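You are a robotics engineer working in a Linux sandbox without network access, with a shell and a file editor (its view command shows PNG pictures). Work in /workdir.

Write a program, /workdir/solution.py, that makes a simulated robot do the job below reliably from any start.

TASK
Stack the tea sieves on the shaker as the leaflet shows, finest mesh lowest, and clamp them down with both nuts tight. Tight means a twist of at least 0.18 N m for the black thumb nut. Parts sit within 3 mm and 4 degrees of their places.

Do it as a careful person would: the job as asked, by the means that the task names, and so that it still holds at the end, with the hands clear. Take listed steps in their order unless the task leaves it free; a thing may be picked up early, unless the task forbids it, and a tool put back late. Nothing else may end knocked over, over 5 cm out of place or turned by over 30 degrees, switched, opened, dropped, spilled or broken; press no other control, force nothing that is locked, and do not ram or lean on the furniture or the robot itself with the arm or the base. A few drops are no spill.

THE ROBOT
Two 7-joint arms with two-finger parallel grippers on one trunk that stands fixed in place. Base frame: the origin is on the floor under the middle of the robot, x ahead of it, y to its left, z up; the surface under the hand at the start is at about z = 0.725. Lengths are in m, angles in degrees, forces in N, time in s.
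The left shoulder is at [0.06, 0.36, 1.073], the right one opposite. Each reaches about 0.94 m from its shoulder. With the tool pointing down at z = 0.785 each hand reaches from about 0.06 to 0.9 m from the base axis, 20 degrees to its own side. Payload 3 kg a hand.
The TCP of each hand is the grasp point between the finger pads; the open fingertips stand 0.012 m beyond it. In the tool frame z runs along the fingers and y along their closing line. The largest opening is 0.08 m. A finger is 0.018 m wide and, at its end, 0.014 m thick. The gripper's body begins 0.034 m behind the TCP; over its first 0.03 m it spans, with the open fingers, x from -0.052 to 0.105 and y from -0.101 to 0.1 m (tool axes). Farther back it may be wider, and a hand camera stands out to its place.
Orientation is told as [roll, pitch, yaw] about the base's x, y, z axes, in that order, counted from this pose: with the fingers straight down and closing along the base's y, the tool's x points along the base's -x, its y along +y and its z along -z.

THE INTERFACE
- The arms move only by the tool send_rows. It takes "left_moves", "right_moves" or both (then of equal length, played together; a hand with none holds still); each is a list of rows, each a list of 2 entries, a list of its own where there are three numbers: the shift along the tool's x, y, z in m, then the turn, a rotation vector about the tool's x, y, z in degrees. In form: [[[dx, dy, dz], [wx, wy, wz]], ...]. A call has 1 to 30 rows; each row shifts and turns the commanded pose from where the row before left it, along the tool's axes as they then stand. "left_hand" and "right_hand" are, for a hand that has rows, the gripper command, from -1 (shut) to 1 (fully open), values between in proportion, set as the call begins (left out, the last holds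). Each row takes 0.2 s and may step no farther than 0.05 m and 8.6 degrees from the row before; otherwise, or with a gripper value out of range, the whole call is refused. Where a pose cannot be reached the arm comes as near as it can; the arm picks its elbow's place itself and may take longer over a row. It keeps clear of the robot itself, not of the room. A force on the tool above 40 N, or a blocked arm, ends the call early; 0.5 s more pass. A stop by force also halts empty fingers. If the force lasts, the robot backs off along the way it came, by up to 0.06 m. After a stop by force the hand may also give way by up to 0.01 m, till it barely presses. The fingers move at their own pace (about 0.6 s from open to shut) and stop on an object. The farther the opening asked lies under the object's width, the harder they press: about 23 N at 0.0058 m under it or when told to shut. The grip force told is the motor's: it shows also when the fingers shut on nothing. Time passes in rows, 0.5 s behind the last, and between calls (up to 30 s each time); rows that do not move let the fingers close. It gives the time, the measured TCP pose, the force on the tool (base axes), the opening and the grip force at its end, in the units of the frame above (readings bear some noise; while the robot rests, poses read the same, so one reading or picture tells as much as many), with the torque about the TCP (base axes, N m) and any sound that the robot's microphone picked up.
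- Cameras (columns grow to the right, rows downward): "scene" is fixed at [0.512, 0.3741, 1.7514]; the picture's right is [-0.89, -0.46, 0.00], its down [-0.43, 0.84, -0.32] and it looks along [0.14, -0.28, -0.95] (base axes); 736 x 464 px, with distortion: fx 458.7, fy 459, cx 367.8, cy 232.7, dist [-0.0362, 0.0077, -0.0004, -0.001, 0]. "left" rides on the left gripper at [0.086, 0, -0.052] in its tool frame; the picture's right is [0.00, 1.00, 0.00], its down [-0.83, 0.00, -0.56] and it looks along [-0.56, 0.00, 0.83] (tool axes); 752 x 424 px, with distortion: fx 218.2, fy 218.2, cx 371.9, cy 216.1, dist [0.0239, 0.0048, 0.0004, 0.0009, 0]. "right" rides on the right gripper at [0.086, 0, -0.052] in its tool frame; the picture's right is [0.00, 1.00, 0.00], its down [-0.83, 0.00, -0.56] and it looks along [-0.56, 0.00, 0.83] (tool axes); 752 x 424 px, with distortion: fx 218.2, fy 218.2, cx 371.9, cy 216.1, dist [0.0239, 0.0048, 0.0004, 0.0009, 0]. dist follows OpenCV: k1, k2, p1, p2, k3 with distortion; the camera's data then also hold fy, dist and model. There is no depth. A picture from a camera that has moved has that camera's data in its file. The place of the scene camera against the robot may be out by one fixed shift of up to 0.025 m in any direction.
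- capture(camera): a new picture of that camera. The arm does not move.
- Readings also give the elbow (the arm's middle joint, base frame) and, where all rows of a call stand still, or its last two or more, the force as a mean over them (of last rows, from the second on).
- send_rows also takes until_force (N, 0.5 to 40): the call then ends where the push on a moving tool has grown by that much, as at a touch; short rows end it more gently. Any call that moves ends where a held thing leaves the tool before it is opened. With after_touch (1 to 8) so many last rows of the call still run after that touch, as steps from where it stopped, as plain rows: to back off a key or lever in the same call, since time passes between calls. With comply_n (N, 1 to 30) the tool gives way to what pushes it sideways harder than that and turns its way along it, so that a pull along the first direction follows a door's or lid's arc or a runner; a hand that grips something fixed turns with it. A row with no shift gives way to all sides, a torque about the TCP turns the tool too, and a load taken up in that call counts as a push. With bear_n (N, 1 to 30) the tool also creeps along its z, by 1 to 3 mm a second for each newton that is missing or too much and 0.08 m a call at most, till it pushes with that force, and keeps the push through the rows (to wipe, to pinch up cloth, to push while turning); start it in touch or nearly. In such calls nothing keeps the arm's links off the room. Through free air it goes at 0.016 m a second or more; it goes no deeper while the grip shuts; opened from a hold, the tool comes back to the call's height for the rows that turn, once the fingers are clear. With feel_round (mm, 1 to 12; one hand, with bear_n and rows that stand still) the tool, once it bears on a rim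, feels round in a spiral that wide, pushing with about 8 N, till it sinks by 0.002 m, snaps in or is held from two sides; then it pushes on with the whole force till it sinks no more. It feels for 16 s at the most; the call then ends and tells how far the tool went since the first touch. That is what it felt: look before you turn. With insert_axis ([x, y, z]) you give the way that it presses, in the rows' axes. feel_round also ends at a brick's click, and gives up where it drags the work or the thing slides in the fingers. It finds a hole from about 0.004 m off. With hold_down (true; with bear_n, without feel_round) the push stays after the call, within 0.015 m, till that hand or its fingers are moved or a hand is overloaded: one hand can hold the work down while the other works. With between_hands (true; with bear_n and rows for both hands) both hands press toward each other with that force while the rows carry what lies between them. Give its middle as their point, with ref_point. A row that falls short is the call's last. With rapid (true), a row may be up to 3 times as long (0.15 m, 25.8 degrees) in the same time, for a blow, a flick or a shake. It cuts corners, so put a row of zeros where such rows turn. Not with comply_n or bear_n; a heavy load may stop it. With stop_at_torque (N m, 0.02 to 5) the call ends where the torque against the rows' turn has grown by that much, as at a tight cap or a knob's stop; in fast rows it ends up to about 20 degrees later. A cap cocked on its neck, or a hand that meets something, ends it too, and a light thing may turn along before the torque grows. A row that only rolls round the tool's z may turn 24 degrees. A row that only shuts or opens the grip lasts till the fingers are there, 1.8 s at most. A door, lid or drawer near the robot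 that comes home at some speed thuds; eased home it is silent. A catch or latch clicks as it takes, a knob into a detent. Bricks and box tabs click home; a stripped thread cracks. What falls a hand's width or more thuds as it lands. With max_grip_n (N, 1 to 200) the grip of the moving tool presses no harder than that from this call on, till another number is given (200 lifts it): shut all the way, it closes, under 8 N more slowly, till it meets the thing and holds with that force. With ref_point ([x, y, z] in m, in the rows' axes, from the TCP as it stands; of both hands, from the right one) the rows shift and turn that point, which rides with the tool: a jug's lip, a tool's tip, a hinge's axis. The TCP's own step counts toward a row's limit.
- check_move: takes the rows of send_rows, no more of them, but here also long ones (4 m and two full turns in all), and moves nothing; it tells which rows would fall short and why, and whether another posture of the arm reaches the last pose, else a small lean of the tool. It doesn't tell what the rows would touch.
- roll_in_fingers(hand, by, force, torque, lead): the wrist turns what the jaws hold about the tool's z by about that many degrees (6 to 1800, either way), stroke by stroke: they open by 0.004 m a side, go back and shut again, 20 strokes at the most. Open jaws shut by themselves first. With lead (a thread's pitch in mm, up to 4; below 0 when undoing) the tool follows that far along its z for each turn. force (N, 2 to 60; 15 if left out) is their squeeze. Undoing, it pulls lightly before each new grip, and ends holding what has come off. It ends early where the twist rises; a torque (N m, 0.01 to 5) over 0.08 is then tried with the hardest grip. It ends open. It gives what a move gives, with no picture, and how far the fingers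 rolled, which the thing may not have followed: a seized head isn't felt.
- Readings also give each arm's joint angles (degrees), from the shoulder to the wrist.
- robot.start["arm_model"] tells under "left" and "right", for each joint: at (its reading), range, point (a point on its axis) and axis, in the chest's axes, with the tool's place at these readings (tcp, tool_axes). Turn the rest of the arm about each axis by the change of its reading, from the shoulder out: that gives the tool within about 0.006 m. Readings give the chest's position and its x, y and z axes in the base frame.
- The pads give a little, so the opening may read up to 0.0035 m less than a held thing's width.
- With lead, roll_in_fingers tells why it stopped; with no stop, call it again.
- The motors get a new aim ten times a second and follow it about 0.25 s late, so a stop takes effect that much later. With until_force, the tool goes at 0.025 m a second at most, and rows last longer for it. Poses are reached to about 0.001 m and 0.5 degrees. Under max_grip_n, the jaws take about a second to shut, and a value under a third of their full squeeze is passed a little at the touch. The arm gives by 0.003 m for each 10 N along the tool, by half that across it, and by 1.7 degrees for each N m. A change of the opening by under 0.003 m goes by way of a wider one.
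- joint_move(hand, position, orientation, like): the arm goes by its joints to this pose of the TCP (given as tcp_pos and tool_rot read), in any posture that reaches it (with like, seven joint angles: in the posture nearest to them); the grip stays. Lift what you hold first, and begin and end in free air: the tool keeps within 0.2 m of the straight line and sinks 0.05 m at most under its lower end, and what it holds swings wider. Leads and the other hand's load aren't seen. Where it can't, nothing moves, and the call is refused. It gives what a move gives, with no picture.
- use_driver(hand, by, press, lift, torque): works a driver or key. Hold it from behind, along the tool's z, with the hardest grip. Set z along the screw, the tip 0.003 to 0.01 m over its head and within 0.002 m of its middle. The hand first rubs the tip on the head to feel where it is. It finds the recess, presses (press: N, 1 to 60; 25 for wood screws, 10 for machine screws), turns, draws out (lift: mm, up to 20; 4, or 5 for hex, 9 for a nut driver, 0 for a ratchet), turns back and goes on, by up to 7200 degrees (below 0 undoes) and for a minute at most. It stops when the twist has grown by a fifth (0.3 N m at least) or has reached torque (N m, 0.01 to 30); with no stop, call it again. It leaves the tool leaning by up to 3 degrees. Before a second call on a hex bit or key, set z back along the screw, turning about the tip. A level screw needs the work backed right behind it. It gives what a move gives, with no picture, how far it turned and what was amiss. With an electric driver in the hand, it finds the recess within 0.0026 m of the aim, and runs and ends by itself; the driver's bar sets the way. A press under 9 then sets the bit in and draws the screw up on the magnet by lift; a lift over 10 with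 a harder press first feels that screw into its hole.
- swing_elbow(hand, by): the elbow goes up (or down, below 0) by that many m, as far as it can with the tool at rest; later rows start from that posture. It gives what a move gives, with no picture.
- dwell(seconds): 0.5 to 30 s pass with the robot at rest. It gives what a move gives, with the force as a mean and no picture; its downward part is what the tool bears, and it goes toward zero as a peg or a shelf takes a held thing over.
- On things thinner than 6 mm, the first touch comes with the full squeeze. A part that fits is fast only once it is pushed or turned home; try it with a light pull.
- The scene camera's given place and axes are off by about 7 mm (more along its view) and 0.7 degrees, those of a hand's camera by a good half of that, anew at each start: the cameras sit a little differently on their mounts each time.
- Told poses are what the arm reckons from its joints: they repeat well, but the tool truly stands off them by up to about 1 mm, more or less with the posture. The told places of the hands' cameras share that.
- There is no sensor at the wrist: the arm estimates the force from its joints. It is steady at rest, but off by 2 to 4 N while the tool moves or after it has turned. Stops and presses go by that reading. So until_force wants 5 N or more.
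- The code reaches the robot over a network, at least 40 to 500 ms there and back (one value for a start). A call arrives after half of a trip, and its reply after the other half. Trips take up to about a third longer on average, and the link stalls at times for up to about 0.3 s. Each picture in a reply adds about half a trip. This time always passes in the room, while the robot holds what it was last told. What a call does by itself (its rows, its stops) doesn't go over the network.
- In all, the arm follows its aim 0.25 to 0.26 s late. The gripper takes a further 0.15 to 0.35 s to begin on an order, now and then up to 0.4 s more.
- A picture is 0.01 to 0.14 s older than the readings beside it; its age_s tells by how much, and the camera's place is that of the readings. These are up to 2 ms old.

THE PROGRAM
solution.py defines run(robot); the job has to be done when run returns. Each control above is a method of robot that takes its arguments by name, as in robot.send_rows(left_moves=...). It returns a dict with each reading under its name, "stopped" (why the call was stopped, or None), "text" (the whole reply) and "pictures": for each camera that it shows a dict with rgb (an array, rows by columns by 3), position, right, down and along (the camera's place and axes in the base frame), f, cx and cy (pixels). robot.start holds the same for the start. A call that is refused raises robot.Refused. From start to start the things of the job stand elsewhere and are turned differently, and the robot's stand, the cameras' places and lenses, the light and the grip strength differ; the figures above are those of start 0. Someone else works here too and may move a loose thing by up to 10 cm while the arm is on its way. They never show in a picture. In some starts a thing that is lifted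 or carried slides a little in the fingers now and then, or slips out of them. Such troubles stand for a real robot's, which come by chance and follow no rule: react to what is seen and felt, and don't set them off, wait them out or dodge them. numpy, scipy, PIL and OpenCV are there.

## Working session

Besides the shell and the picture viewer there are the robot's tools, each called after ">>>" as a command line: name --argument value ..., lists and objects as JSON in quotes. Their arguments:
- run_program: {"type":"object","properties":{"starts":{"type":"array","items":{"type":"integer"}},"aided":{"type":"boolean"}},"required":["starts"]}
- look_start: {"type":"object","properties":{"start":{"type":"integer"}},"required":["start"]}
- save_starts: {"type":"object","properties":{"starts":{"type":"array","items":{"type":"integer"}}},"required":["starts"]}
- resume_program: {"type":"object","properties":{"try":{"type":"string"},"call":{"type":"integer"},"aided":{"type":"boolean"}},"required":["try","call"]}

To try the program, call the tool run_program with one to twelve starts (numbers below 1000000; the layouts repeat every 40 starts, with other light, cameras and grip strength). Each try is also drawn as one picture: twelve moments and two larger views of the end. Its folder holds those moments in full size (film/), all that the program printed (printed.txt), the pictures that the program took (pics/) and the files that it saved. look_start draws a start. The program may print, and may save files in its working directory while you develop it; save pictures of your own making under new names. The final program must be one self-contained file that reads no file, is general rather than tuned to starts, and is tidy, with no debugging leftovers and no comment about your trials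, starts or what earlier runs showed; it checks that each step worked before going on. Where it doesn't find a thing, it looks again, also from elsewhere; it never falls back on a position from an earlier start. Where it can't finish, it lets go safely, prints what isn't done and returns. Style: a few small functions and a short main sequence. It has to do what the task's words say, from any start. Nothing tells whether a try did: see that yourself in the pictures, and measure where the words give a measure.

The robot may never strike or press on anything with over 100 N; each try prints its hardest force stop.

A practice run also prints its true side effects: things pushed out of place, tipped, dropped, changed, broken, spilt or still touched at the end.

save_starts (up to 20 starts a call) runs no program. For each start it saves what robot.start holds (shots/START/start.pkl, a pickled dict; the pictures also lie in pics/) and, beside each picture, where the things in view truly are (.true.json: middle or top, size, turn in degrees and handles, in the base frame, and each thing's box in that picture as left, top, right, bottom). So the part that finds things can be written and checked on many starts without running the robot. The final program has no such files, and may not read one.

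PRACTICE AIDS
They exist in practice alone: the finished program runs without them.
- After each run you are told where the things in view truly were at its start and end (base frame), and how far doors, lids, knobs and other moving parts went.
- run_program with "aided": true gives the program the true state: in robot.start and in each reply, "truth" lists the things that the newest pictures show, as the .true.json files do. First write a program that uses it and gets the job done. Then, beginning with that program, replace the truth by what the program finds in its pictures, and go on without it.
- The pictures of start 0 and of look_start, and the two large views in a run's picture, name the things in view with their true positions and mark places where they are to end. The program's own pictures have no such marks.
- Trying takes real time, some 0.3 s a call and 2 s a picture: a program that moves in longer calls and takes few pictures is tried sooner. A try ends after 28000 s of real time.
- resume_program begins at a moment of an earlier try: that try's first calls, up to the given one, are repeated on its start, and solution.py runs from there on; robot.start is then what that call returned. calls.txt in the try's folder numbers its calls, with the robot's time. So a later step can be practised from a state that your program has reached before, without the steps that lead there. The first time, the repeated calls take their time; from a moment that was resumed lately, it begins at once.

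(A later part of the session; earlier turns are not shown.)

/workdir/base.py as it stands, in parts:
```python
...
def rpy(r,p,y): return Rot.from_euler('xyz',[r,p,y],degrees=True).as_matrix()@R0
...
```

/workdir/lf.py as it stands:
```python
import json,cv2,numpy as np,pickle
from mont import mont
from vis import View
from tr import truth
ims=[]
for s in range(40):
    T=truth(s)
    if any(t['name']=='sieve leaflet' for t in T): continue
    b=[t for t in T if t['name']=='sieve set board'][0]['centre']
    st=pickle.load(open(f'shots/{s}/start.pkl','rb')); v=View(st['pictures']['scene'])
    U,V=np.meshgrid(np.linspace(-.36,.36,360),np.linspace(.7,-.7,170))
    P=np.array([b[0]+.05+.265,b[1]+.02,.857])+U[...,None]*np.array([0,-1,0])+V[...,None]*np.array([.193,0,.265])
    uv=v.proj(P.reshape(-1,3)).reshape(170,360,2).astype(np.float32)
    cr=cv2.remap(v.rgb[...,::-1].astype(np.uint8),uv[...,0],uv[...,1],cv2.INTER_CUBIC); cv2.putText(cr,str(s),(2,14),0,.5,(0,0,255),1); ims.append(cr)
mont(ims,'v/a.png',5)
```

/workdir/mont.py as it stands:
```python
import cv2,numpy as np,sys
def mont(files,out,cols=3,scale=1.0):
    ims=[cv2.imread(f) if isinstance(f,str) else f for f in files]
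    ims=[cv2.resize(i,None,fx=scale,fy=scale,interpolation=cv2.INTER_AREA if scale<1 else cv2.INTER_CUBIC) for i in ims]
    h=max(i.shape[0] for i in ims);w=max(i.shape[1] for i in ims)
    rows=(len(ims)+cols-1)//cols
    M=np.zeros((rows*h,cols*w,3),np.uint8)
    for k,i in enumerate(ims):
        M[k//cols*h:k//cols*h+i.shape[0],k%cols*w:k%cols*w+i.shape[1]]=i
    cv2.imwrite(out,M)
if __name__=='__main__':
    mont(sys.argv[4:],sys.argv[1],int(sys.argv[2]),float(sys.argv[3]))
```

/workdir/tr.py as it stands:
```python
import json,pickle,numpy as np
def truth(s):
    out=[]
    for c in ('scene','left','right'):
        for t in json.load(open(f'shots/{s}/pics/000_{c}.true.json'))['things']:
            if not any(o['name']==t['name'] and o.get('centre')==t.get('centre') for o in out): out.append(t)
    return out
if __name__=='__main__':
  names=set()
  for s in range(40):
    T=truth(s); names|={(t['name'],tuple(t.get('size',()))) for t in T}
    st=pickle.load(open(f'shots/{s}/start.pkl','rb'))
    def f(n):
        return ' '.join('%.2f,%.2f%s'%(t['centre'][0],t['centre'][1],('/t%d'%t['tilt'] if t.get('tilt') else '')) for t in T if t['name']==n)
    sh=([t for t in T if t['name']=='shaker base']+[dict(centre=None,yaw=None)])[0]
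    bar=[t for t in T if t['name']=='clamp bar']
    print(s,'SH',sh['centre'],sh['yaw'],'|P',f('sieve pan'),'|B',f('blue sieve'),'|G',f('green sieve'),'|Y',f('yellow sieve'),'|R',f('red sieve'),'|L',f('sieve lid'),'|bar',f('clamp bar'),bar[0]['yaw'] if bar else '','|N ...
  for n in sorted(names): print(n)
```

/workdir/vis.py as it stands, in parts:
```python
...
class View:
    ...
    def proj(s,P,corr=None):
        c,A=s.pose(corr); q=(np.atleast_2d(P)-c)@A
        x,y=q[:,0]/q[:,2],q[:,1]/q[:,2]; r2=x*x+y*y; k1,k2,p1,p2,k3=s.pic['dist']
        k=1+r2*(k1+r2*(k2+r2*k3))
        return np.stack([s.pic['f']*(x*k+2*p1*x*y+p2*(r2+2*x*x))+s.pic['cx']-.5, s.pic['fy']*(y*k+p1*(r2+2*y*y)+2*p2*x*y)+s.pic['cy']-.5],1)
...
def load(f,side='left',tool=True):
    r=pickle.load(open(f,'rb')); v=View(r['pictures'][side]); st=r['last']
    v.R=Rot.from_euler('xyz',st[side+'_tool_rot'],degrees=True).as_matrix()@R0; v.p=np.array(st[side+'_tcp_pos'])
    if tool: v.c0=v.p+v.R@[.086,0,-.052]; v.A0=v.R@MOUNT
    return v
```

View /workdir/v/a.png

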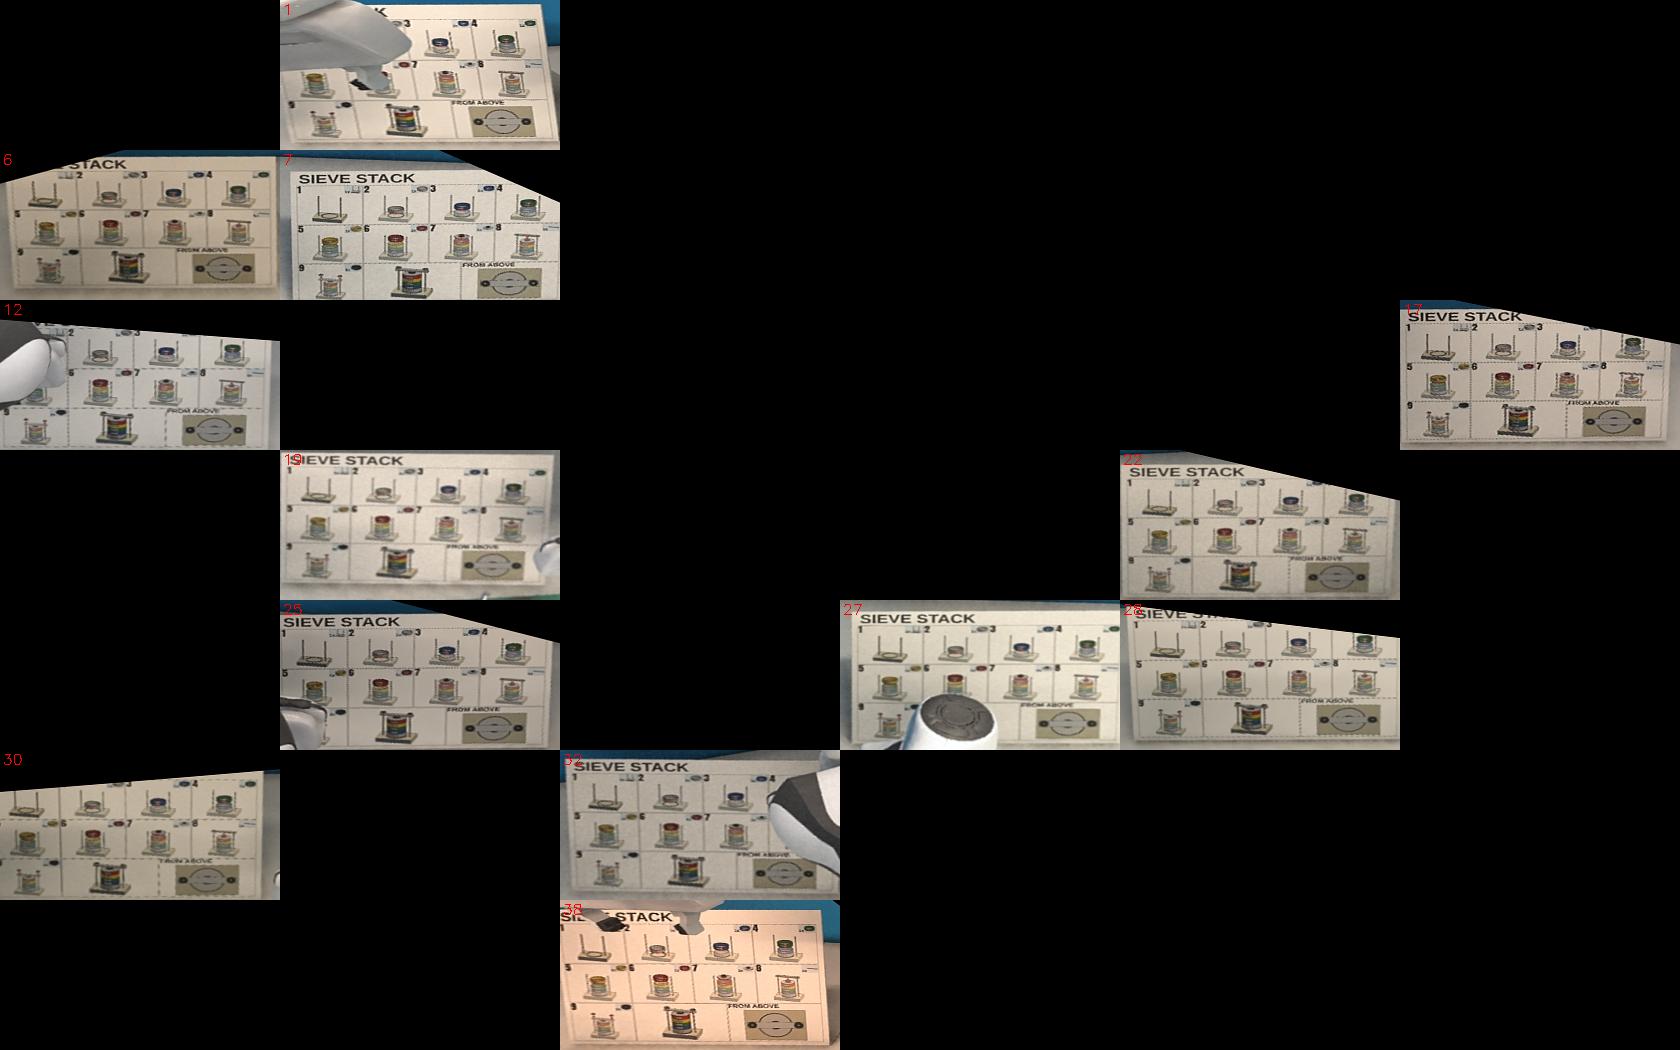

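```bash
cd /workdir && cat >> tr.py <<'E'
def shaker(s):
    return {11:[.70,-.01],29:[.80,-.11]}.get(s) or [t for t in truth(s) if t['name']=='shaker base'][0]['centre'][:2]
E
sed -i "s/from tr import truth/from tr import truth,shaker/; s/b=\[t for t in T if t\['name'\]=='sieve set board'\]\[0\]\['centre'\]/b=shaker(s)/; s/b\[0\]+.05+.265/b[0]+.265/" lf.py && python3 lf.py
```

```text
(no output)
```

View /workdir/v/a.png

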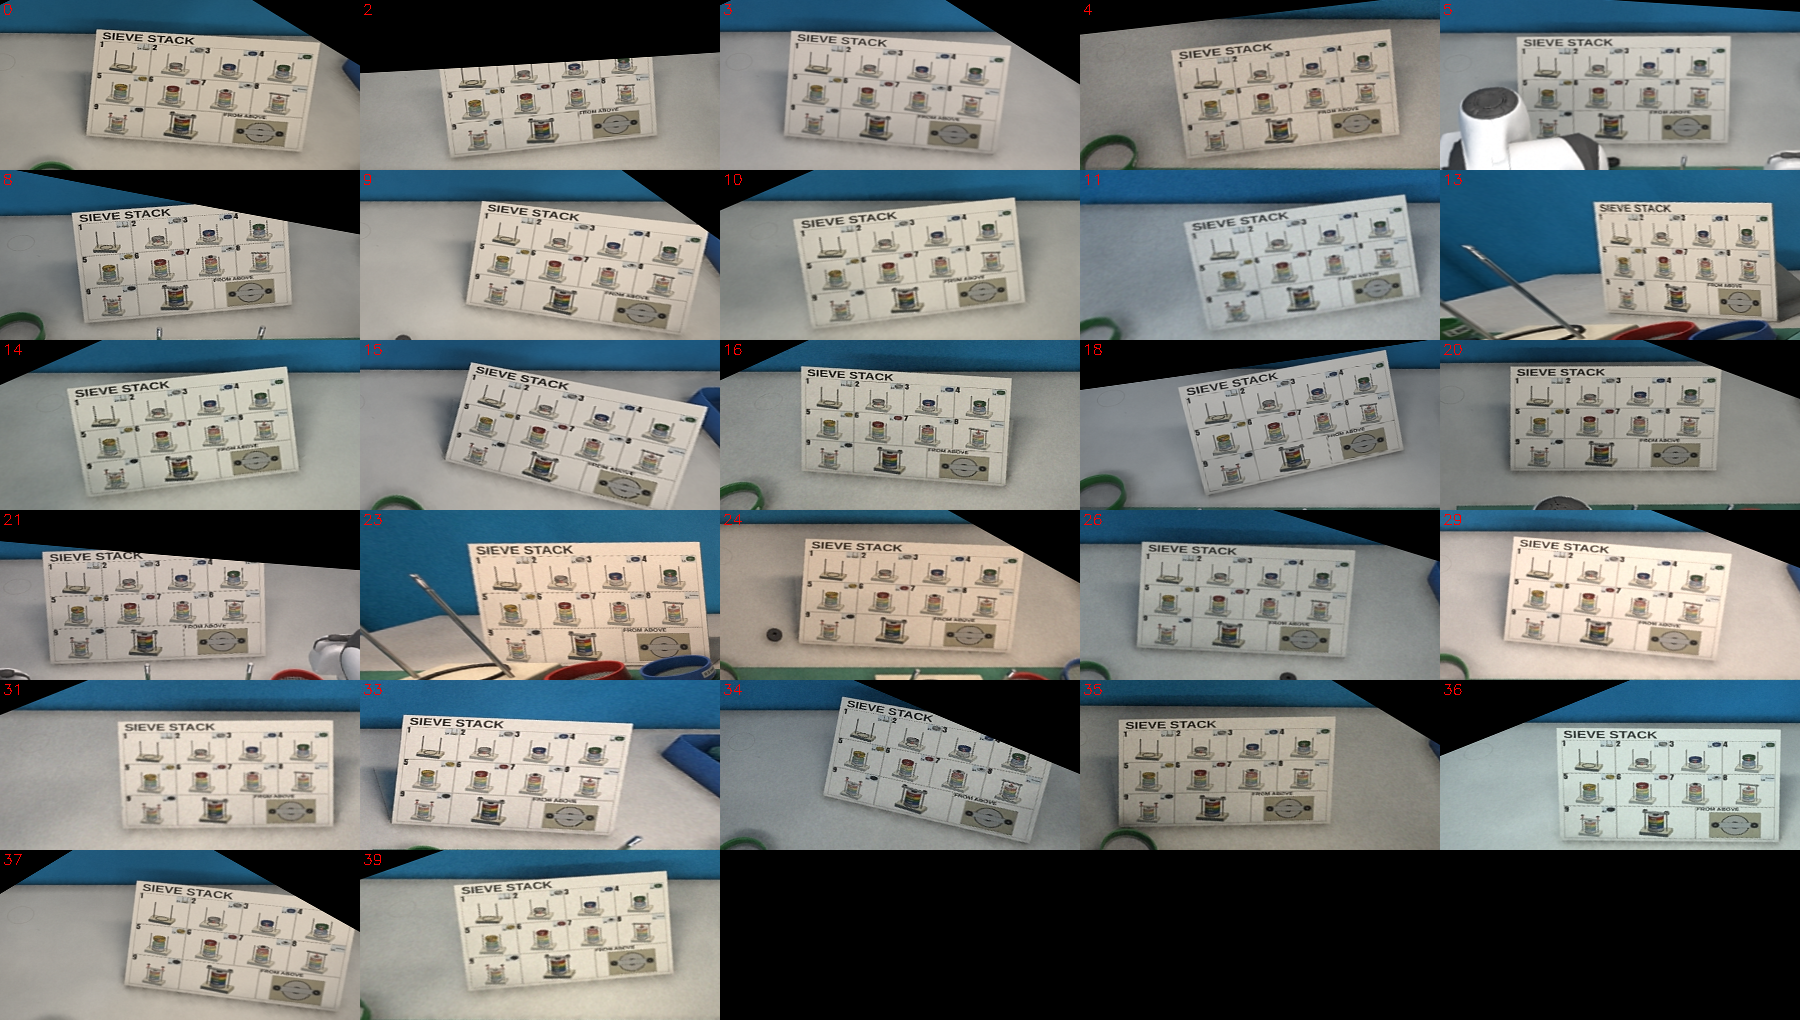

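```bash
cd /workdir && cat > kin.py <<'E'
import numpy as np, pickle, glob
from base import rpy
def unit(v): return v/np.linalg.norm(v,axis=-1,keepdims=True)
def dot(a,b): return (a*b).sum(-1,keepdims=True)
UP=np.array([0,0,1.])
def posture(S,p,R):
    z=R[...,2]; f=unit((p-S)*[1,1,0])
    for _ in range(4):
        u=unit(f-dot(f,z)*z); W=p-.207*z-.088*u; d=np.linalg.norm(W-S,axis=-1,keepdims=True); e=(W-S)/d
        n=unit(UP-dot(UP,e)*e)
        a=np.arccos(np.clip((.3928**2+d*d-.3266**2)/(2*.3928*d),-1,1))
        E=W-.3928*(np.cos(a)*e-np.sin(a)*n); f=np.cos(a+.2116)*e-np.sin(a+.2116)*n
    return W,E,f,u,d
if __name__=='__main__':
  for fn in sorted(glob.glob('runs/0*/*.pkl')):
    r=pickle.load(open(fn,'rb')); 
    if 'last' not in r: continue
    side=list(r['pictures'])[0]
    if side=='scene': continue
    st=r['last']; m=1 if side=='left' else -1
    p=np.array(st[side+'_tcp_pos']); R=rpy(*st[side+'_tool_rot']); S=np.array([.06,.36*m,1.073])
    W,E,f,u,d=posture(S,p,R); j7=m*np.degrees(np.arctan2(-u@R[:,1],-u@R[:,0]))
    print(fn[5:],side,p.round(2),np.round(st[side+'_tool_rot']),'dE',(st[side+'_elbow']-E).round(3),'d',d.round(3),'j6 %.0f j7 %.0f'%(np.degrees(np.arccos(f@R[:,2])),j7),np.round(st[side+'_joint angles']))
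E
python3 kin.py | cut -c1-220 | awk 'NR%2==0'; python3 - <<'E'
import sys; sys.path.insert(0,'/workdir')
import os; os.chdir('/workdir')
from tr import *
for s in range(40):
    for t in truth(s):
        if t['name']=='sieve leaflet': print(s,np.round(np.array(t['centre'][:2])-shaker(s),3),t['centre'],t['yaw'],t['tilt'],t['foot_top_z'])
E
```

```text
006_start6/c01.pkl left [0.6  0.04 1.  ] [ 0.  0. 80.] dE [ 0.005  0.007 -0.   ] d [0.557] j6 57 j7 111 [ 25.  18.   6. 106.  -2.  57. 112.]
006_start6/c03.pkl left [0.6  0.04 1.  ] [  0.   0. -90.] dE [ 0.021  0.034 -0.003] d [0.555] j6 56 j7 -59 [  5.  19.  28. 106. -11.  57. -52.]
006_start6/c05.pkl left [0.6  0.04 1.  ] [  0.  15. -90.] dE [ 0.022  0.031 -0.004] d [0.588] j6 69 j7 -50 [ 14.  24.  24.  97. -23.  71. -44.]
006_start6/c07.pkl left [0.5  0.04 0.88] [-0.  0.  0.] dE [ 0.017  0.022 -0.001] d [0.456] j6 35 j7 36 [ 18.  17.  17. 129.  -8.  36.  42.]
006_start6/c09.pkl left [0.46 0.21 0.76] [0. 0. 0.] dE [ 0.008  0.023 -0.   ] d [0.354] j6 10 j7 22 [ 10.  22.   7. 148. -16.  10.  33.]
006_start6/c11.pkl left [0.44 0.38 0.82] [ 0. -0.  0.] dE [ 0.001 -0.004  0.   ] d [0.295] j6 14 j7 -3 [  2.   6.  -5. 159.   2.  14.  -4.]
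006_start6/c13.pkl left [ 0.39 -0.1   0.84] [-0.  0.  0.] dE [-0.014 -0.01  -0.001] d [0.479] j6 32 j7 54 [ 63.  24.  -8. 124.   7.  32.  50.]
007_start6/h00.pkl right [ 0.5  -0.1   1.25] [  0. -50.  90.] dE [ 0.005 -0.017 -0.001] d [0.482] j6 69 j7 -91 [ 27. -19.  -9. 124.  49.  66. -89.]
007_start6/h02.pkl right [ 0.5  -0.1   1.25] [  0. -50.  90.] dE [ 0.005 -0.017 -0.001] d [0.482] j6 69 j7 -91 [ 27. -19.  -9. 124.  49.  66. -89.]
007_start6/h04.pkl left [0.5  0.1  1.25] [ -0. -50. -89.] dE [ 0.005  0.019 -0.   ] d [0.481] j6 68 j7 -91 [ 28. -20. -10. 124.  49.  66. -88.]
007_start6/h06.pkl left [0.5  0.1  1.25] [ -0. -50. -89.] dE [ 0.005  0.019 -0.   ] d [0.481] j6 68 j7 -91 [ 28. -20. -10. 124.  49.  66. -88.]
008_start6/e00.pkl right [ 0.42 -0.27  0.84] [ 0.  0. 90.] dE [0.    0.003 0.   ] d [0.288] j6 19 j7 -76 [ 34.   1. -20. 161.   1.  19. -77.]
008_start6/e02.pkl right [0.55 0.04 0.81] [-0. -0. 90.] dE [-0.018  0.02  -0.002] d [0.547] j6 35 j7 -51 [ 48.  37.  -9. 108.   9.  36. -57.]
008_start6/e04.pkl right [ 0.57 -0.27  0.84] [-0.  0. 90.] dE [-0.008  0.041 -0.003] d [0.428] j6 28 j7 -80 [ 33.  19. -22. 134.  14.  29. -90.]
008_start6/e06.pkl right [0.55 0.04 0.84] [-0.  0. 90.] dE [-0.019  0.023 -0.002] d [0.544] j6 38 j7 -51 [ 50.  33. -12. 109.  10.  39. -57.]
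008_start6/e08.pkl left [0.59 0.36 0.84] [  0.   0. -90.] dE [-0.001 -0.045 -0.003] d [0.441] j6 29 j7 -90 [  23.   21.  -22.  131.   15.   30. -101.]
008_start6/e10.pkl left [0.55 0.04 0.87] [ -0.  -0. -90.] dE [-0.009 -0.014 -0.   ] d [0.497] j6 38 j7 -58 [ 41.  23.  -8. 120.   6.  38. -61.]
008_start6/e12.pkl left [0.39 0.38 0.84] [  0.   0. -90.] dE [-0.001  0.018 -0.   ] d [0.247] j6 16 j7 -93 [ 25.  -5. -32. 168. -10.  17. -87.]
008_start6/e14.pkl left [0.55 0.04 0.9 ] [ -0.   0. -90.] dE [-0.014 -0.022 -0.001] d [0.498] j6 41 j7 -57 [ 48.  20. -15. 120.   8.  41. -62.]
008_start6/e16.pkl right [ 0.57 -0.14  0.84] [-0.  0. 90.] dE [-0.016  0.036 -0.003] d [0.467] j6 31 j7 -66 [ 42.  24. -18. 126.  13.  32. -76.]
008_start6/e18.pkl right [0.55 0.04 0.93] [-0.  0. 90.] dE [-0.016  0.019 -0.001] d [0.548] j6 48 j7 -51 [ 52.  24. -13. 108.   7.  49. -55.]
008_start6/e20.pkl right [ 0.48 -0.13  0.84] [ 0. -0. 90.] dE [-0.014  0.026 -0.001] d [0.386] j6 24 j7 -62 [ 49.  14. -19. 142.  12.  24. -70.]
008_start6/e22.pkl right [0.6  0.04 0.95] [ 0.  0. 90.] dE [-0.023  0.031 -0.004] d [0.591] j6 55 j7 -54 [ 54.  30. -20.  96.  12.  56. -60.]
009_start6/e01.pkl right [ 0.38 -0.16  0.76] [ 0.  0. 92.] dE [-0.018  0.027 -0.002] d [0.308] j6 4 j7 -60 [ 46.  20.  -7. 156.  28.   5. -80.]
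009_start6/e03.pkl right [0.6  0.04 0.99] [ 0.  0. 90.] dE [-0.025  0.034 -0.004] d [0.598] j6 60 j7 -53 [ 57.  28. -24.  94.  12.  61. -61.]
010_start6/e00.pkl right [ 0.38 -0.16  0.77] [ 0. -0. 92.] dE [-0.016  0.025 -0.002] d [0.305] j6 6 j7 -64 [ 47.  18.  -9. 157.  27.   7. -80.]
010_start6/e02.pkl right [ 0.46 -0.18  1.01] [-0. -0. 90.] dE [ 0.015 -0.033 -0.002] d [0.377] j6 50 j7 -66 [ 49. -16. -24. 144.  -8.  50. -59.]
010_start6/e04.pkl right [0.6  0.04 0.96] [ 0. -0. 90.] dE [-0.02   0.028 -0.002] d [0.591] j6 56 j7 -53 [ 52.  29. -18.  96.  10.  56. -59.]
011_start6/e01.pkl left [0.6  0.12 0.99] [ 0.  0. -0.] dE [-0.007 -0.016 -0.   ] d [0.521] j6 54 j7 24 [ 41.  13. -17. 114.   5.  54.  21.]
011_start6/e03.pkl left [0.6  0.12 0.98] [ -0.  -0. 180.] dE [ 0.006  0.014 -0.001] d [0.519] j6 52 j7 -156 [  12.   14.   13.  115.   -4.   52. -153.]
011_start6/e05.pkl left [0.6  0.12 0.98] [  0.   0. 138.] dE [ 0.017  0.037 -0.003] d [0.517] j6 51 j7 162 [  -7.   16.   33.  115.  -10.   52. -190.]
011_start6/e07.pkl left [0.6  0.12 0.98] [   0.    0. -116.] dE [ 0.011  0.023 -0.001] d [0.516] j6 51 j7 -91 [  4.  14.  21. 116.  -7.  51. -87.]
1 [ 0.289 -0.003] [0.889, -0.063, 0.858] -99.0 0 [0.725, 0.99]
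6 [0.277 0.068] [0.877, 0.108, 0.858] -98.0 0 [0.725, 0.99]
7 [0.267 0.036] [0.967, -0.024, 0.858] -86.0 0 [0.725, 0.99]
12 [0.271 0.021] [0.771, -0.039, 0.858] -96.0 0 [0.725, 0.99]
17 [ 0.288 -0.037] [0.788, -0.097, 0.858] -92.0 0 [0.725, 0.99]
19 [ 0.236 -0.036] [0.886, -0.046, 0.858] -95.0 0 [0.725, 0.99]
22 [ 0.238 -0.086] [0.888, -0.096, 0.858] -95.0 0 [0.725, 0.99]
25 [ 0.293 -0.015] [0.843, -0.025, 0.858] -80.0 0 [0.725, 0.99]
27 [0.264 0.128] [0.964, 0.018, 0.858] -87.0 0 [0.725, 0.99]
28 [0.258 0.073] [0.808, 0.263, 0.858] -90.0 0 [0.725, 0.99]
30 [0.274 0.052] [0.824, 0.242, 0.858] -93.0 0 [0.725, 0.99]
32 [ 0.278 -0.082] [0.828, -0.092, 0.858] -107.0 0 [0.725, 0.99]
38 [ 0.234 -0.079] [0.784, -0.089, 0.858] -85.0 0 [0.725, 0.99]
```

```bash
cd /workdir && cat > lf.py <<'E'
import json,cv2,numpy as np,pickle
from mont import mont
from vis import View
from tr import truth,shaker
ims=[]
for s in (0,3,5,15,24,26,28,33):
    b=shaker(s)
    st=pickle.load(open(f'shots/{s}/start.pkl','rb')); v=View(st['pictures']['scene'])
    U,V=np.meshgrid(np.arange(1,-1,-.0025),np.arange(.55,-.35,-.0025))
    P=np.stack([b[0]+V,b[1]+U,0*U+.725],-1)
    uv=v.proj(P.reshape(-1,3)).reshape(*U.shape,2).astype(np.float32)
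    cr=cv2.remap(v.rgb[...,::-1].astype(np.uint8),uv[...,0],uv[...,1],cv2.INTER_CUBIC); cv2.putText(cr,str(s),(2,14),0,.5,(0,0,255),1)
    cr[20::40,::40]=(0,0,255); cr[21::40,::40]=(0,0,255)
    ims.append(cr)
mont(ims,'v/a.png',2)
E
python3 lf.py
```

```text
(no output)
```

View /workdir/v/a.png

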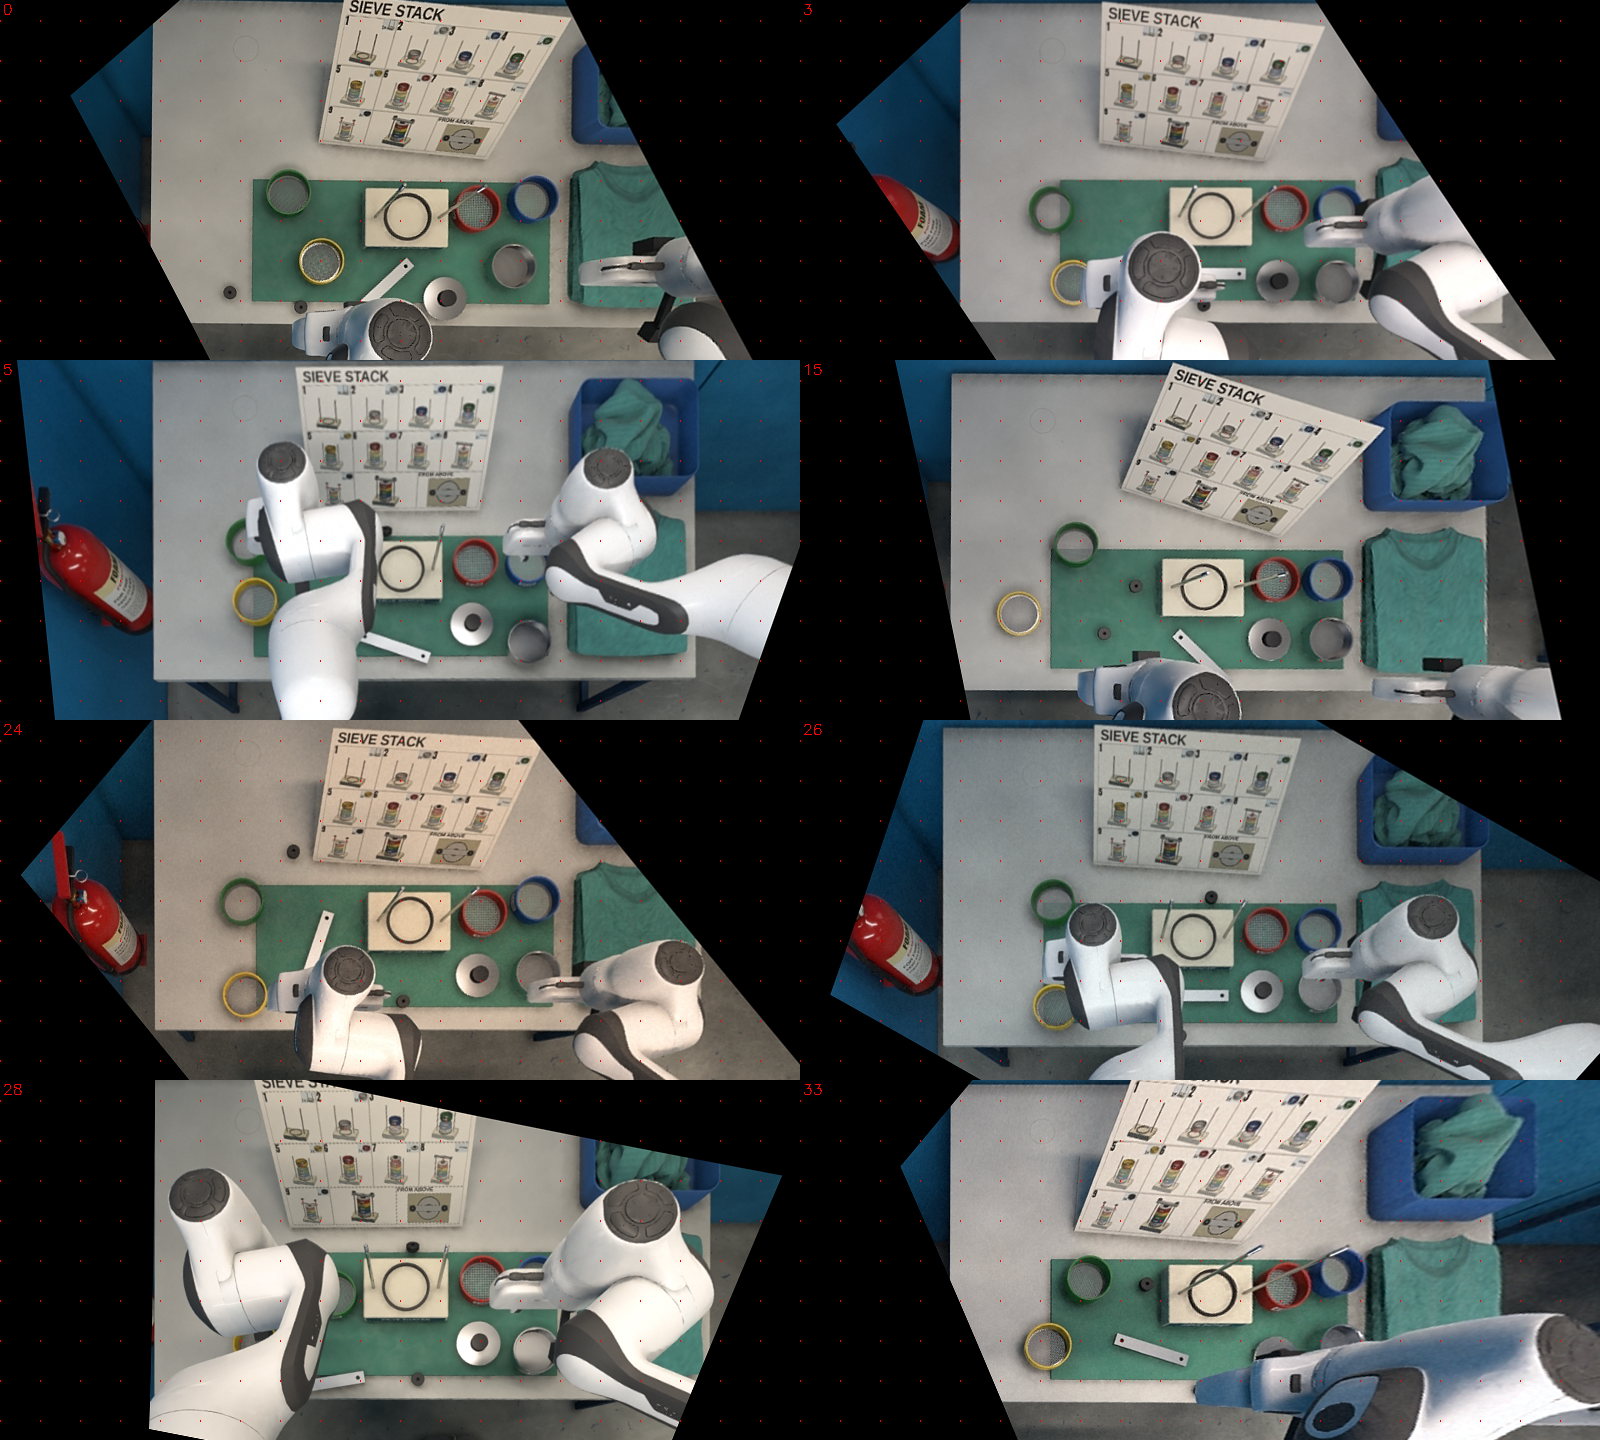

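```bash
mkdir -p /workdir/src && cd /workdir && cat > src/a_geom.py <<'E'
"""Stacks the tea sieves on the shaker and clamps them down with the bar and both thumb nuts."""
from dataclasses import dataclass, field

import cv2
import numpy as np
from scipy.ndimage import map_coordinates, maximum_filter
from scipy.optimize import least_squares, linprog
from scipy.spatial.transform import Rotation

# ---------------------------------------------------------------- the kit (m)

TABLE_Z, BOARD_Z, BASE_Z, ROD_TOP = 0.725, 0.733, 0.769, 0.975
ROD_Y, ROD_R = 0.076, 0.004
BOARD_CENTRE, BOARD_HALF = np.array([-0.05, 0.0]), np.array([0.15, 0.368])
SIEVE_STEP, PITCH = 0.030, 0.00125
UP = np.array([0.0, 0.0, 1.0])


class Trouble(Exception):
    """A step did not work out."""


# ---------------------------------------------------------------- poses

def unit(v):
    return v / np.maximum(np.linalg.norm(v, axis=-1, keepdims=True), 1e-12)


def dot(a, b):
    return (a * b).sum(-1, keepdims=True)


def pose(position=(0, 0, 0), turn=(0, 0, 0)):
    """4x4 poses from positions and rotation vectors (degrees), broadcast together."""
    position, turn = np.broadcast_arrays(np.asarray(position, float), np.asarray(turn, float))
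    out = np.zeros(position.shape[:-1] + (4, 4))
    out[..., :3, :3] = Rotation.from_rotvec(np.radians(turn.reshape(-1, 3))).as_matrix().reshape(out.shape[:-2] + (3, 3))
    out[..., :3, 3], out[..., 3, 3] = position, 1
    return out


def spun(degrees, axis=UP):
    return pose(turn=np.multiply.outer(degrees, axis))


def inverse(poses):
    return np.linalg.inv(poses)


def apply(poses, points):
    return points @ np.swapaxes(poses[..., :3, :3], -1, -2) + poses[..., None, :3, 3]


def turn_of(poses):
    return np.degrees(Rotation.from_matrix(poses[..., :3, :3]).as_rotvec())


def tilt_of(poses):
    return np.degrees(np.arccos(np.clip(poses[..., 2, 2], -1, 1)))


def moved(poses, shift):
    return pose(shift) @ poses


def swing(a, b):
    """The shortest rotation vector that turns direction a into direction b."""
    return unit(np.cross(a, b)) * np.degrees(np.arccos(np.clip(a @ b, -1, 1)))


DOWN = spun(180, (0, 1, 0))
E
cat > src/b_world.py <<'E'


# ---------------------------------------------------------------- the parts and the room

@dataclass(frozen=True)
class Kind:
    """A sort of part. Its frame lies at the middle of its foot; solids are (centre, half sizes or radius and half height)."""
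    solids: tuple
    holds: tuple
    leans: tuple
    width: tuple
    opening: float
    lead_in: float
    is_round: bool = True


SIEVE = Kind(solids=((0.019, (0.053, 0.019)),), holds=((0, 0.051, 0.024), (0, -0.051, 0.024)),
             leans=(0, 10, 20, 30), width=(0.001, 0.009), opening=0.028, lead_in=0.008)
LID = Kind(solids=((0.0055, (0.053, 0.0055)), (0.02, (0.02, 0.009))), holds=((0, 0, 0.020),),
           leans=(0, 10, 20, 30), width=(0.034, 0.044), opening=0.062, lead_in=0.008)
BAR = Kind(solids=((0.005, (0.092, 0.014, 0.005)),), holds=((0, 0, 0.009), (0.025, 0, 0.009), (-0.025, 0, 0.009)),
           leans=(0, 10, 20, 30), width=(0.023, 0.032), opening=0.044, lead_in=0.027, is_round=False)
NUT = Kind(solids=((0.008, (0.016, 0.008)),), holds=((0, 0, 0.012),),
           leans=(0, 10, 20, 30, 40, 50), width=(0.026, 0.035), opening=0.048, lead_in=0.010)


@dataclass(eq=False)
class Part:
    """A part, its seat in the shaker's frame, and where it was last seen."""
    name: str
    kind: Kind
    seat: np.ndarray
    hue: float = None
    pose: np.ndarray = None
    seated: bool = False


def kit():
    """The parts in the leaflet's order: the pan, then the sieves from the finest mesh up, the lid, the bar and the nuts."""
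    names = (("pan", None), ("blue sieve", 225), ("green sieve", 115), ("yellow sieve", 48), ("red sieve", 2))
    parts = [Part(name, SIEVE, pose((0, 0, i * SIEVE_STEP)), hue) for i, (name, hue) in enumerate(names)]
    parts.append(Part("lid", LID, pose((0, 0, 0.150))))
    parts.append(Part("clamp bar", BAR, pose((0, 0, 0.179), (0, 0, 90))))
    return parts + [Part(f"{side} nut", NUT, pose((0, y, 0.196))) for side, y in (("left", ROD_Y), ("right", -ROD_Y))]


def solids_of(kind, at):
    return [(at @ pose((0, 0, z)), np.array(half)) for z, half in kind.solids]


def fixtures(shaker, leaflet):
    """Table, board, shaker, leaflet, and what stands round the board, as boxes and cylinders."""
    ground = pose(shaker[:3, 3] * (1, 1, 0))
    room = [((0, 0, TABLE_Z - 0.5), (2, 2, 0.5)), ((*BOARD_CENTRE, TABLE_Z), (*BOARD_HALF, BOARD_Z - TABLE_Z)),
            ((-0.03, -0.56, TABLE_Z), (0.19, 0.145, 0.04)), ((0.35, -0.58, TABLE_Z), (0.18, 0.16, 0.18)),
            ((0.1, 0.84, 1), (0.3, 0.2, 1))]
    rig = [((0, 0, -0.018), (0.07, 0.10, 0.018)), ((0, 0, 0), (0.056, 0.005))]
    rig += [((0, y, 0), (ROD_R, ROD_TOP - BASE_Z)) for y in (ROD_Y, -ROD_Y)]
    return ([(ground @ pose(c), np.array(h)) for c, h in room] + [(shaker @ pose(c), np.array(h)) for c, h in rig]
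            + [(leaflet, np.array([0.003, 0.21, 0.16]))])


def distance(solids, points):
    """The signed distance from each point to the nearest solid."""
    best = np.full(points.shape[:-1], np.inf, np.float32)
    points = points.astype(np.float32)
    for at, half in solids:
        x, y, z = np.moveaxis((points - at[:3, 3].astype(np.float32)) @ at[:3, :3].astype(np.float32), -1, 0)
        over = [np.abs(c) - np.float32(h) for c, h in zip((x, y, z) if len(half) == 3 else (np.hypot(x, y), z), half)]
        outside = np.sqrt(sum(np.maximum(o, 0) ** 2 for o in over))
        best = np.minimum(best, outside + np.minimum(np.maximum.reduce(over), 0))
    return best


def balls_of(kind):
    """Balls (x, y, z, radius) that fill the rim of a part."""
    z, half = kind.solids[0]
    if len(half) == 3:
        return np.array([(x, y, z, z) for x in np.linspace(-0.087, 0.087, 19) for y in (-0.009, 0.009)])
    angles = np.arange(0, 2 * np.pi, half[1] / half[0] * 0.7)
    return np.array([((half[0] - z) * np.cos(a), (half[0] - z) * np.sin(a), z, z) for a in angles])


def gaps(solids, poses, balls):
    return (distance(solids, apply(poses, balls[:, :3])) - balls[:, 3]).min(-1)
E
cat > src/c_arm.py <<'E'


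# ---------------------------------------------------------------- the arms

UPPER_ARM, FOREARM, FOREARM_BEND = 0.3266, 0.3928, 0.2116
MOUNT = np.array([[0, -0.8273, -0.5618, 0.086], [1, 0, 0, 0], [0, -0.5618, 0.8273, -0.052], [0, 0, 0, 1]])
STILL = [[0, 0, 0], [0, 0, 0]]


def hand_balls(sign):
    """Balls that cover the gripper's body, its camera and the wrist, in the tool frame."""
    body = [(0, y, -h, r) for h, r in ((0.055, 0.023), (0.082, 0.031)) for y in np.linspace(r - 0.103, 0.103 - r, 9)]
    body += [(x, y, -0.043, 0.009) for x in (-0.011, 0.011) for y in (-0.093, 0.093)]
    camera = [(x, 0, -0.065, 0.024) for x in (-0.034, 0.05, 0.091)]
    wrist = [(0, 0, -h, 0.047) for h in (0.13, 0.17, 0.21, 0.25, 0.28)] + [(0, sign * 0.06, -0.13, 0.036)]
    return np.array(body + camera + wrist)


def finger_balls(opening):
    """Balls that cover the fingers, in the tool frame."""
    tips = [(x, opening / 2 + y, 0.008, 0.004) for x in (-0.005, 0.005) for y in (0.004, 0.010)]
    half = np.array(tips + [(0, opening / 2 + r - 0.002, z, r) for z, r in ((0, 0.009), (-0.012, 0.011), (-0.024, 0.013))])
    return np.vstack([half, half * (1, -1, 1, 1)])


class Arm:
    """One arm: its readings, a model of its links with the elbow up, and its plain moves."""

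    def __init__(self, robot, side):
        self.robot, self.side = robot, side
        self.sign = 1 if side == "left" else -1
        self.shoulder = np.array([0.06, 0.36 * self.sign, 1.073])
        self.mount = MOUNT
        self.take(robot.start)

    def take(self, reply):
        self.reply = reply
        self.pose = pose(self.read("tcp_pos")) @ DOWN
        self.pose[:3, :3] = Rotation.from_euler("xyz", self.read("tool_rot"), degrees=True).as_matrix() @ DOWN[:3, :3]
        self.opening = float(self.read("opening"))
        return reply

    def read(self, name):
        return np.array(self.reply[f"{self.side}_{name}"])

    def posture(self, poses):
        """Elbow, wrist, wrist roll and the room left to the joints' limits (below 0: out of reach)."""
        tcp, axis = poses[..., :3, 3], poses[..., :3, 2]
        fore = outward = unit((tcp - self.shoulder) * (1, 1, 0))
        for _ in range(4):
            lead = fore + 0.15 * outward
            offset = unit(lead - dot(lead, axis) * axis)
            wrist = tcp - 0.207 * axis - 0.088 * offset
            span = np.linalg.norm(wrist - self.shoulder, axis=-1, keepdims=True)
            along = (wrist - self.shoulder) / span
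            above = unit(UP - dot(UP, along) * along)
            angle = np.arccos(np.clip((FOREARM ** 2 + span ** 2 - UPPER_ARM ** 2) / (2 * FOREARM * span), -1, 1))
            fore = np.cos(angle + FOREARM_BEND) * along - np.sin(angle + FOREARM_BEND) * above
        elbow = wrist - FOREARM * (np.cos(angle) * along - np.sin(angle) * above)
        roll = self.sign * np.degrees(np.arctan2(-dot(offset, poses[..., :3, 1]), -dot(offset, poses[..., :3, 0])))[..., 0]
        roll = (roll + 225) % 360 - 225
        room = np.minimum.reduce([0.708 - span[..., 0], span[..., 0] - 0.235, (144 - np.abs(roll + 45)) / 500,
                                  (dot(fore, offset)[..., 0] + 0.02) / 4])
        return elbow, wrist, roll, room

    def clearance(self, solids, poses):
        """The smallest gap between the solids and the hand, wrist or forearm."""
        elbow, wrist, _, _ = self.posture(poses)
        back = unit(elbow - wrist)
        inner = self.sign * unit(np.cross(UP, back))
        links = [(wrist + b * back + i * inner, r) for b, i, r in (
            (0, 0, 0.055), (0, 0.045, 0.052), (0, 0.085, 0.052), (0.05, 0.085, 0.05), (0.10, 0.075, 0.045),
            (0.15, 0.05, 0.05), (0.2, 0, 0.07), (0.27, 0, 0.07), (-0.045, 0, 0.052))]
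        arm = distance(solids, np.stack([p for p, _ in links], -2)) - [r + 0.012 for _, r in links]
        return np.minimum(arm.min(-1), gaps(solids, poses, hand_balls(self.sign)) - 0.003)

    def line(self, start, goal, step=0.035, turn=8.0, roll=None):
        """Poses along a straight move; the wrist rolls the way that its joint allows."""
        tip = swing(start[:3, 2], goal[:3, 2])
        spin = turn_of(inverse(pose(turn=tip) @ start) @ goal)[2]
        roll = self.posture(start)[2] if roll is None else roll
        spin += 360 * np.round((self.sign * (roll - self.posture(goal)[2]) - spin) / 360)
        shift = goal[:3, 3] - start[:3, 3]
        count = int(max(np.linalg.norm(shift) / step, np.hypot(np.linalg.norm(tip), spin) / turn)) + 1
        share = np.arange(1, count + 1) / count
        poses = spun(share, tip) @ start @ spun(share * spin)
        poses[:, :3, 3] = start[:3, 3] + np.outer(share, shift)
        return poses

    def play(self, poses, opening=None, **options):
        """Runs through the poses; returns why the move was stopped, or None."""
        steps = inverse(np.concatenate([[self.pose], poses[:-1]])) @ poses
        rows = [[step[:3, 3].tolist(), turn.tolist()] for step, turn in zip(steps, turn_of(steps))]
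        if opening is not None:
            options[f"{self.side}_hand"] = opening / 0.04 - 1
        for first in range(0, len(rows), 30):
            if self.take(self.robot.send_rows(**{f"{self.side}_moves": rows[first:first + 30]}, **options))["stopped"]:
                break
        return self.reply["stopped"]

    def slide(self, goal, step=0.02, **options):
        return self.play(self.line(self.pose, goal, step), **options)

    def grip(self, opening, **options):
        self.play(np.array([self.pose]), opening, **options)

    def rest(self, seconds=0.5):
        self.take(self.robot.dwell(seconds=seconds))

    def raise_elbow(self):
        if np.linalg.norm(self.read("elbow") - self.posture(self.pose)[0]) > 0.05:
            self.take(self.robot.swing_elbow(hand=self.side, by=0.3))
E
cat > build.sh <<'E'
#!/bin/bash
cd /workdir && cat src/[a-z]_*.py > main.py && python3 -c "import main"
E
chmod +x build.sh && ./build.sh
cat > solution.py <<'E'
import sys; sys.path.insert(0,'/workdir')
from main import *
import time
np.set_printoptions(precision=4,suppress=True,linewidth=200)
def run(robot):
    if 'left_tcp_pos' not in robot.start: robot.start=robot.dwell(seconds=0.5)
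    A=Arm(robot,'left'); t0=time.time()
    def tr(name): return [(t['centre'],t['yaw'],t['tilt'],t['foot_top_z']) for t in robot.capture(camera=A.side)['truth'] if t['name'] in name]
    N=('black thumb nut','clamp bar')
    def st(s): print(s,'t %.1f real %.0f'%(A.reply['t'],time.time()-t0),A.reply['stopped'],A.pose[:3,3],A.read('tool_rot'),A.opening,A.read('ft_force'),A.read('ft_torque'),A.read('joint angles'),A.read('elbow')-A.posture(A.pose)[0],A.posture(A.pose)[2].round())
    def T(p,yaw,lean=0): return pose(p)@spun(yaw)@spun(lean,(0,1,0))@DOWN
    def go(g,**k): A.play(A.line(A.pose,g,roll=A.read('joint angles')[6]),**k)
    st('0'); go(moved(A.pose,(0,0,.05))); go(T((.672,.212,1.03),-90,-20),opening=.05); st('over')
    A.take(robot.swing_elbow(hand='left',by=.3)); st('swung'); print(A.reply['text'][:300])
    g=np.array([.672,.212,.749]); go(T(g+[0,0,.03],-90,-20)); st('low'); A.slide(T(g,-90,-20)); A.grip(0); st('nut2')
    go(T((.672,.212,1.02),-90,-20)); print(tr(N)); go(T((.6,-.036,1.02),-135,-20)); st('above')
    for i in range(3): A.slide(T((.6,-.036,.996),-135,-20),step=.01); st('hover')
    print(tr(N))
    A.slide(T((.6,-.036,.975),-135,-20),step=.002,until_force=5); st('touch'); print(tr(N))
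    for i in range(2): A.grip(0); st('zero')
    A.grip(.048); st('open'); print(tr(N))
    go(T((.6,-.036,1.02),-135,-20)); go(T((.6,-.036,1.02),70,0)); st('x'); print(tr(N))
E
```

```text
(no output)
```

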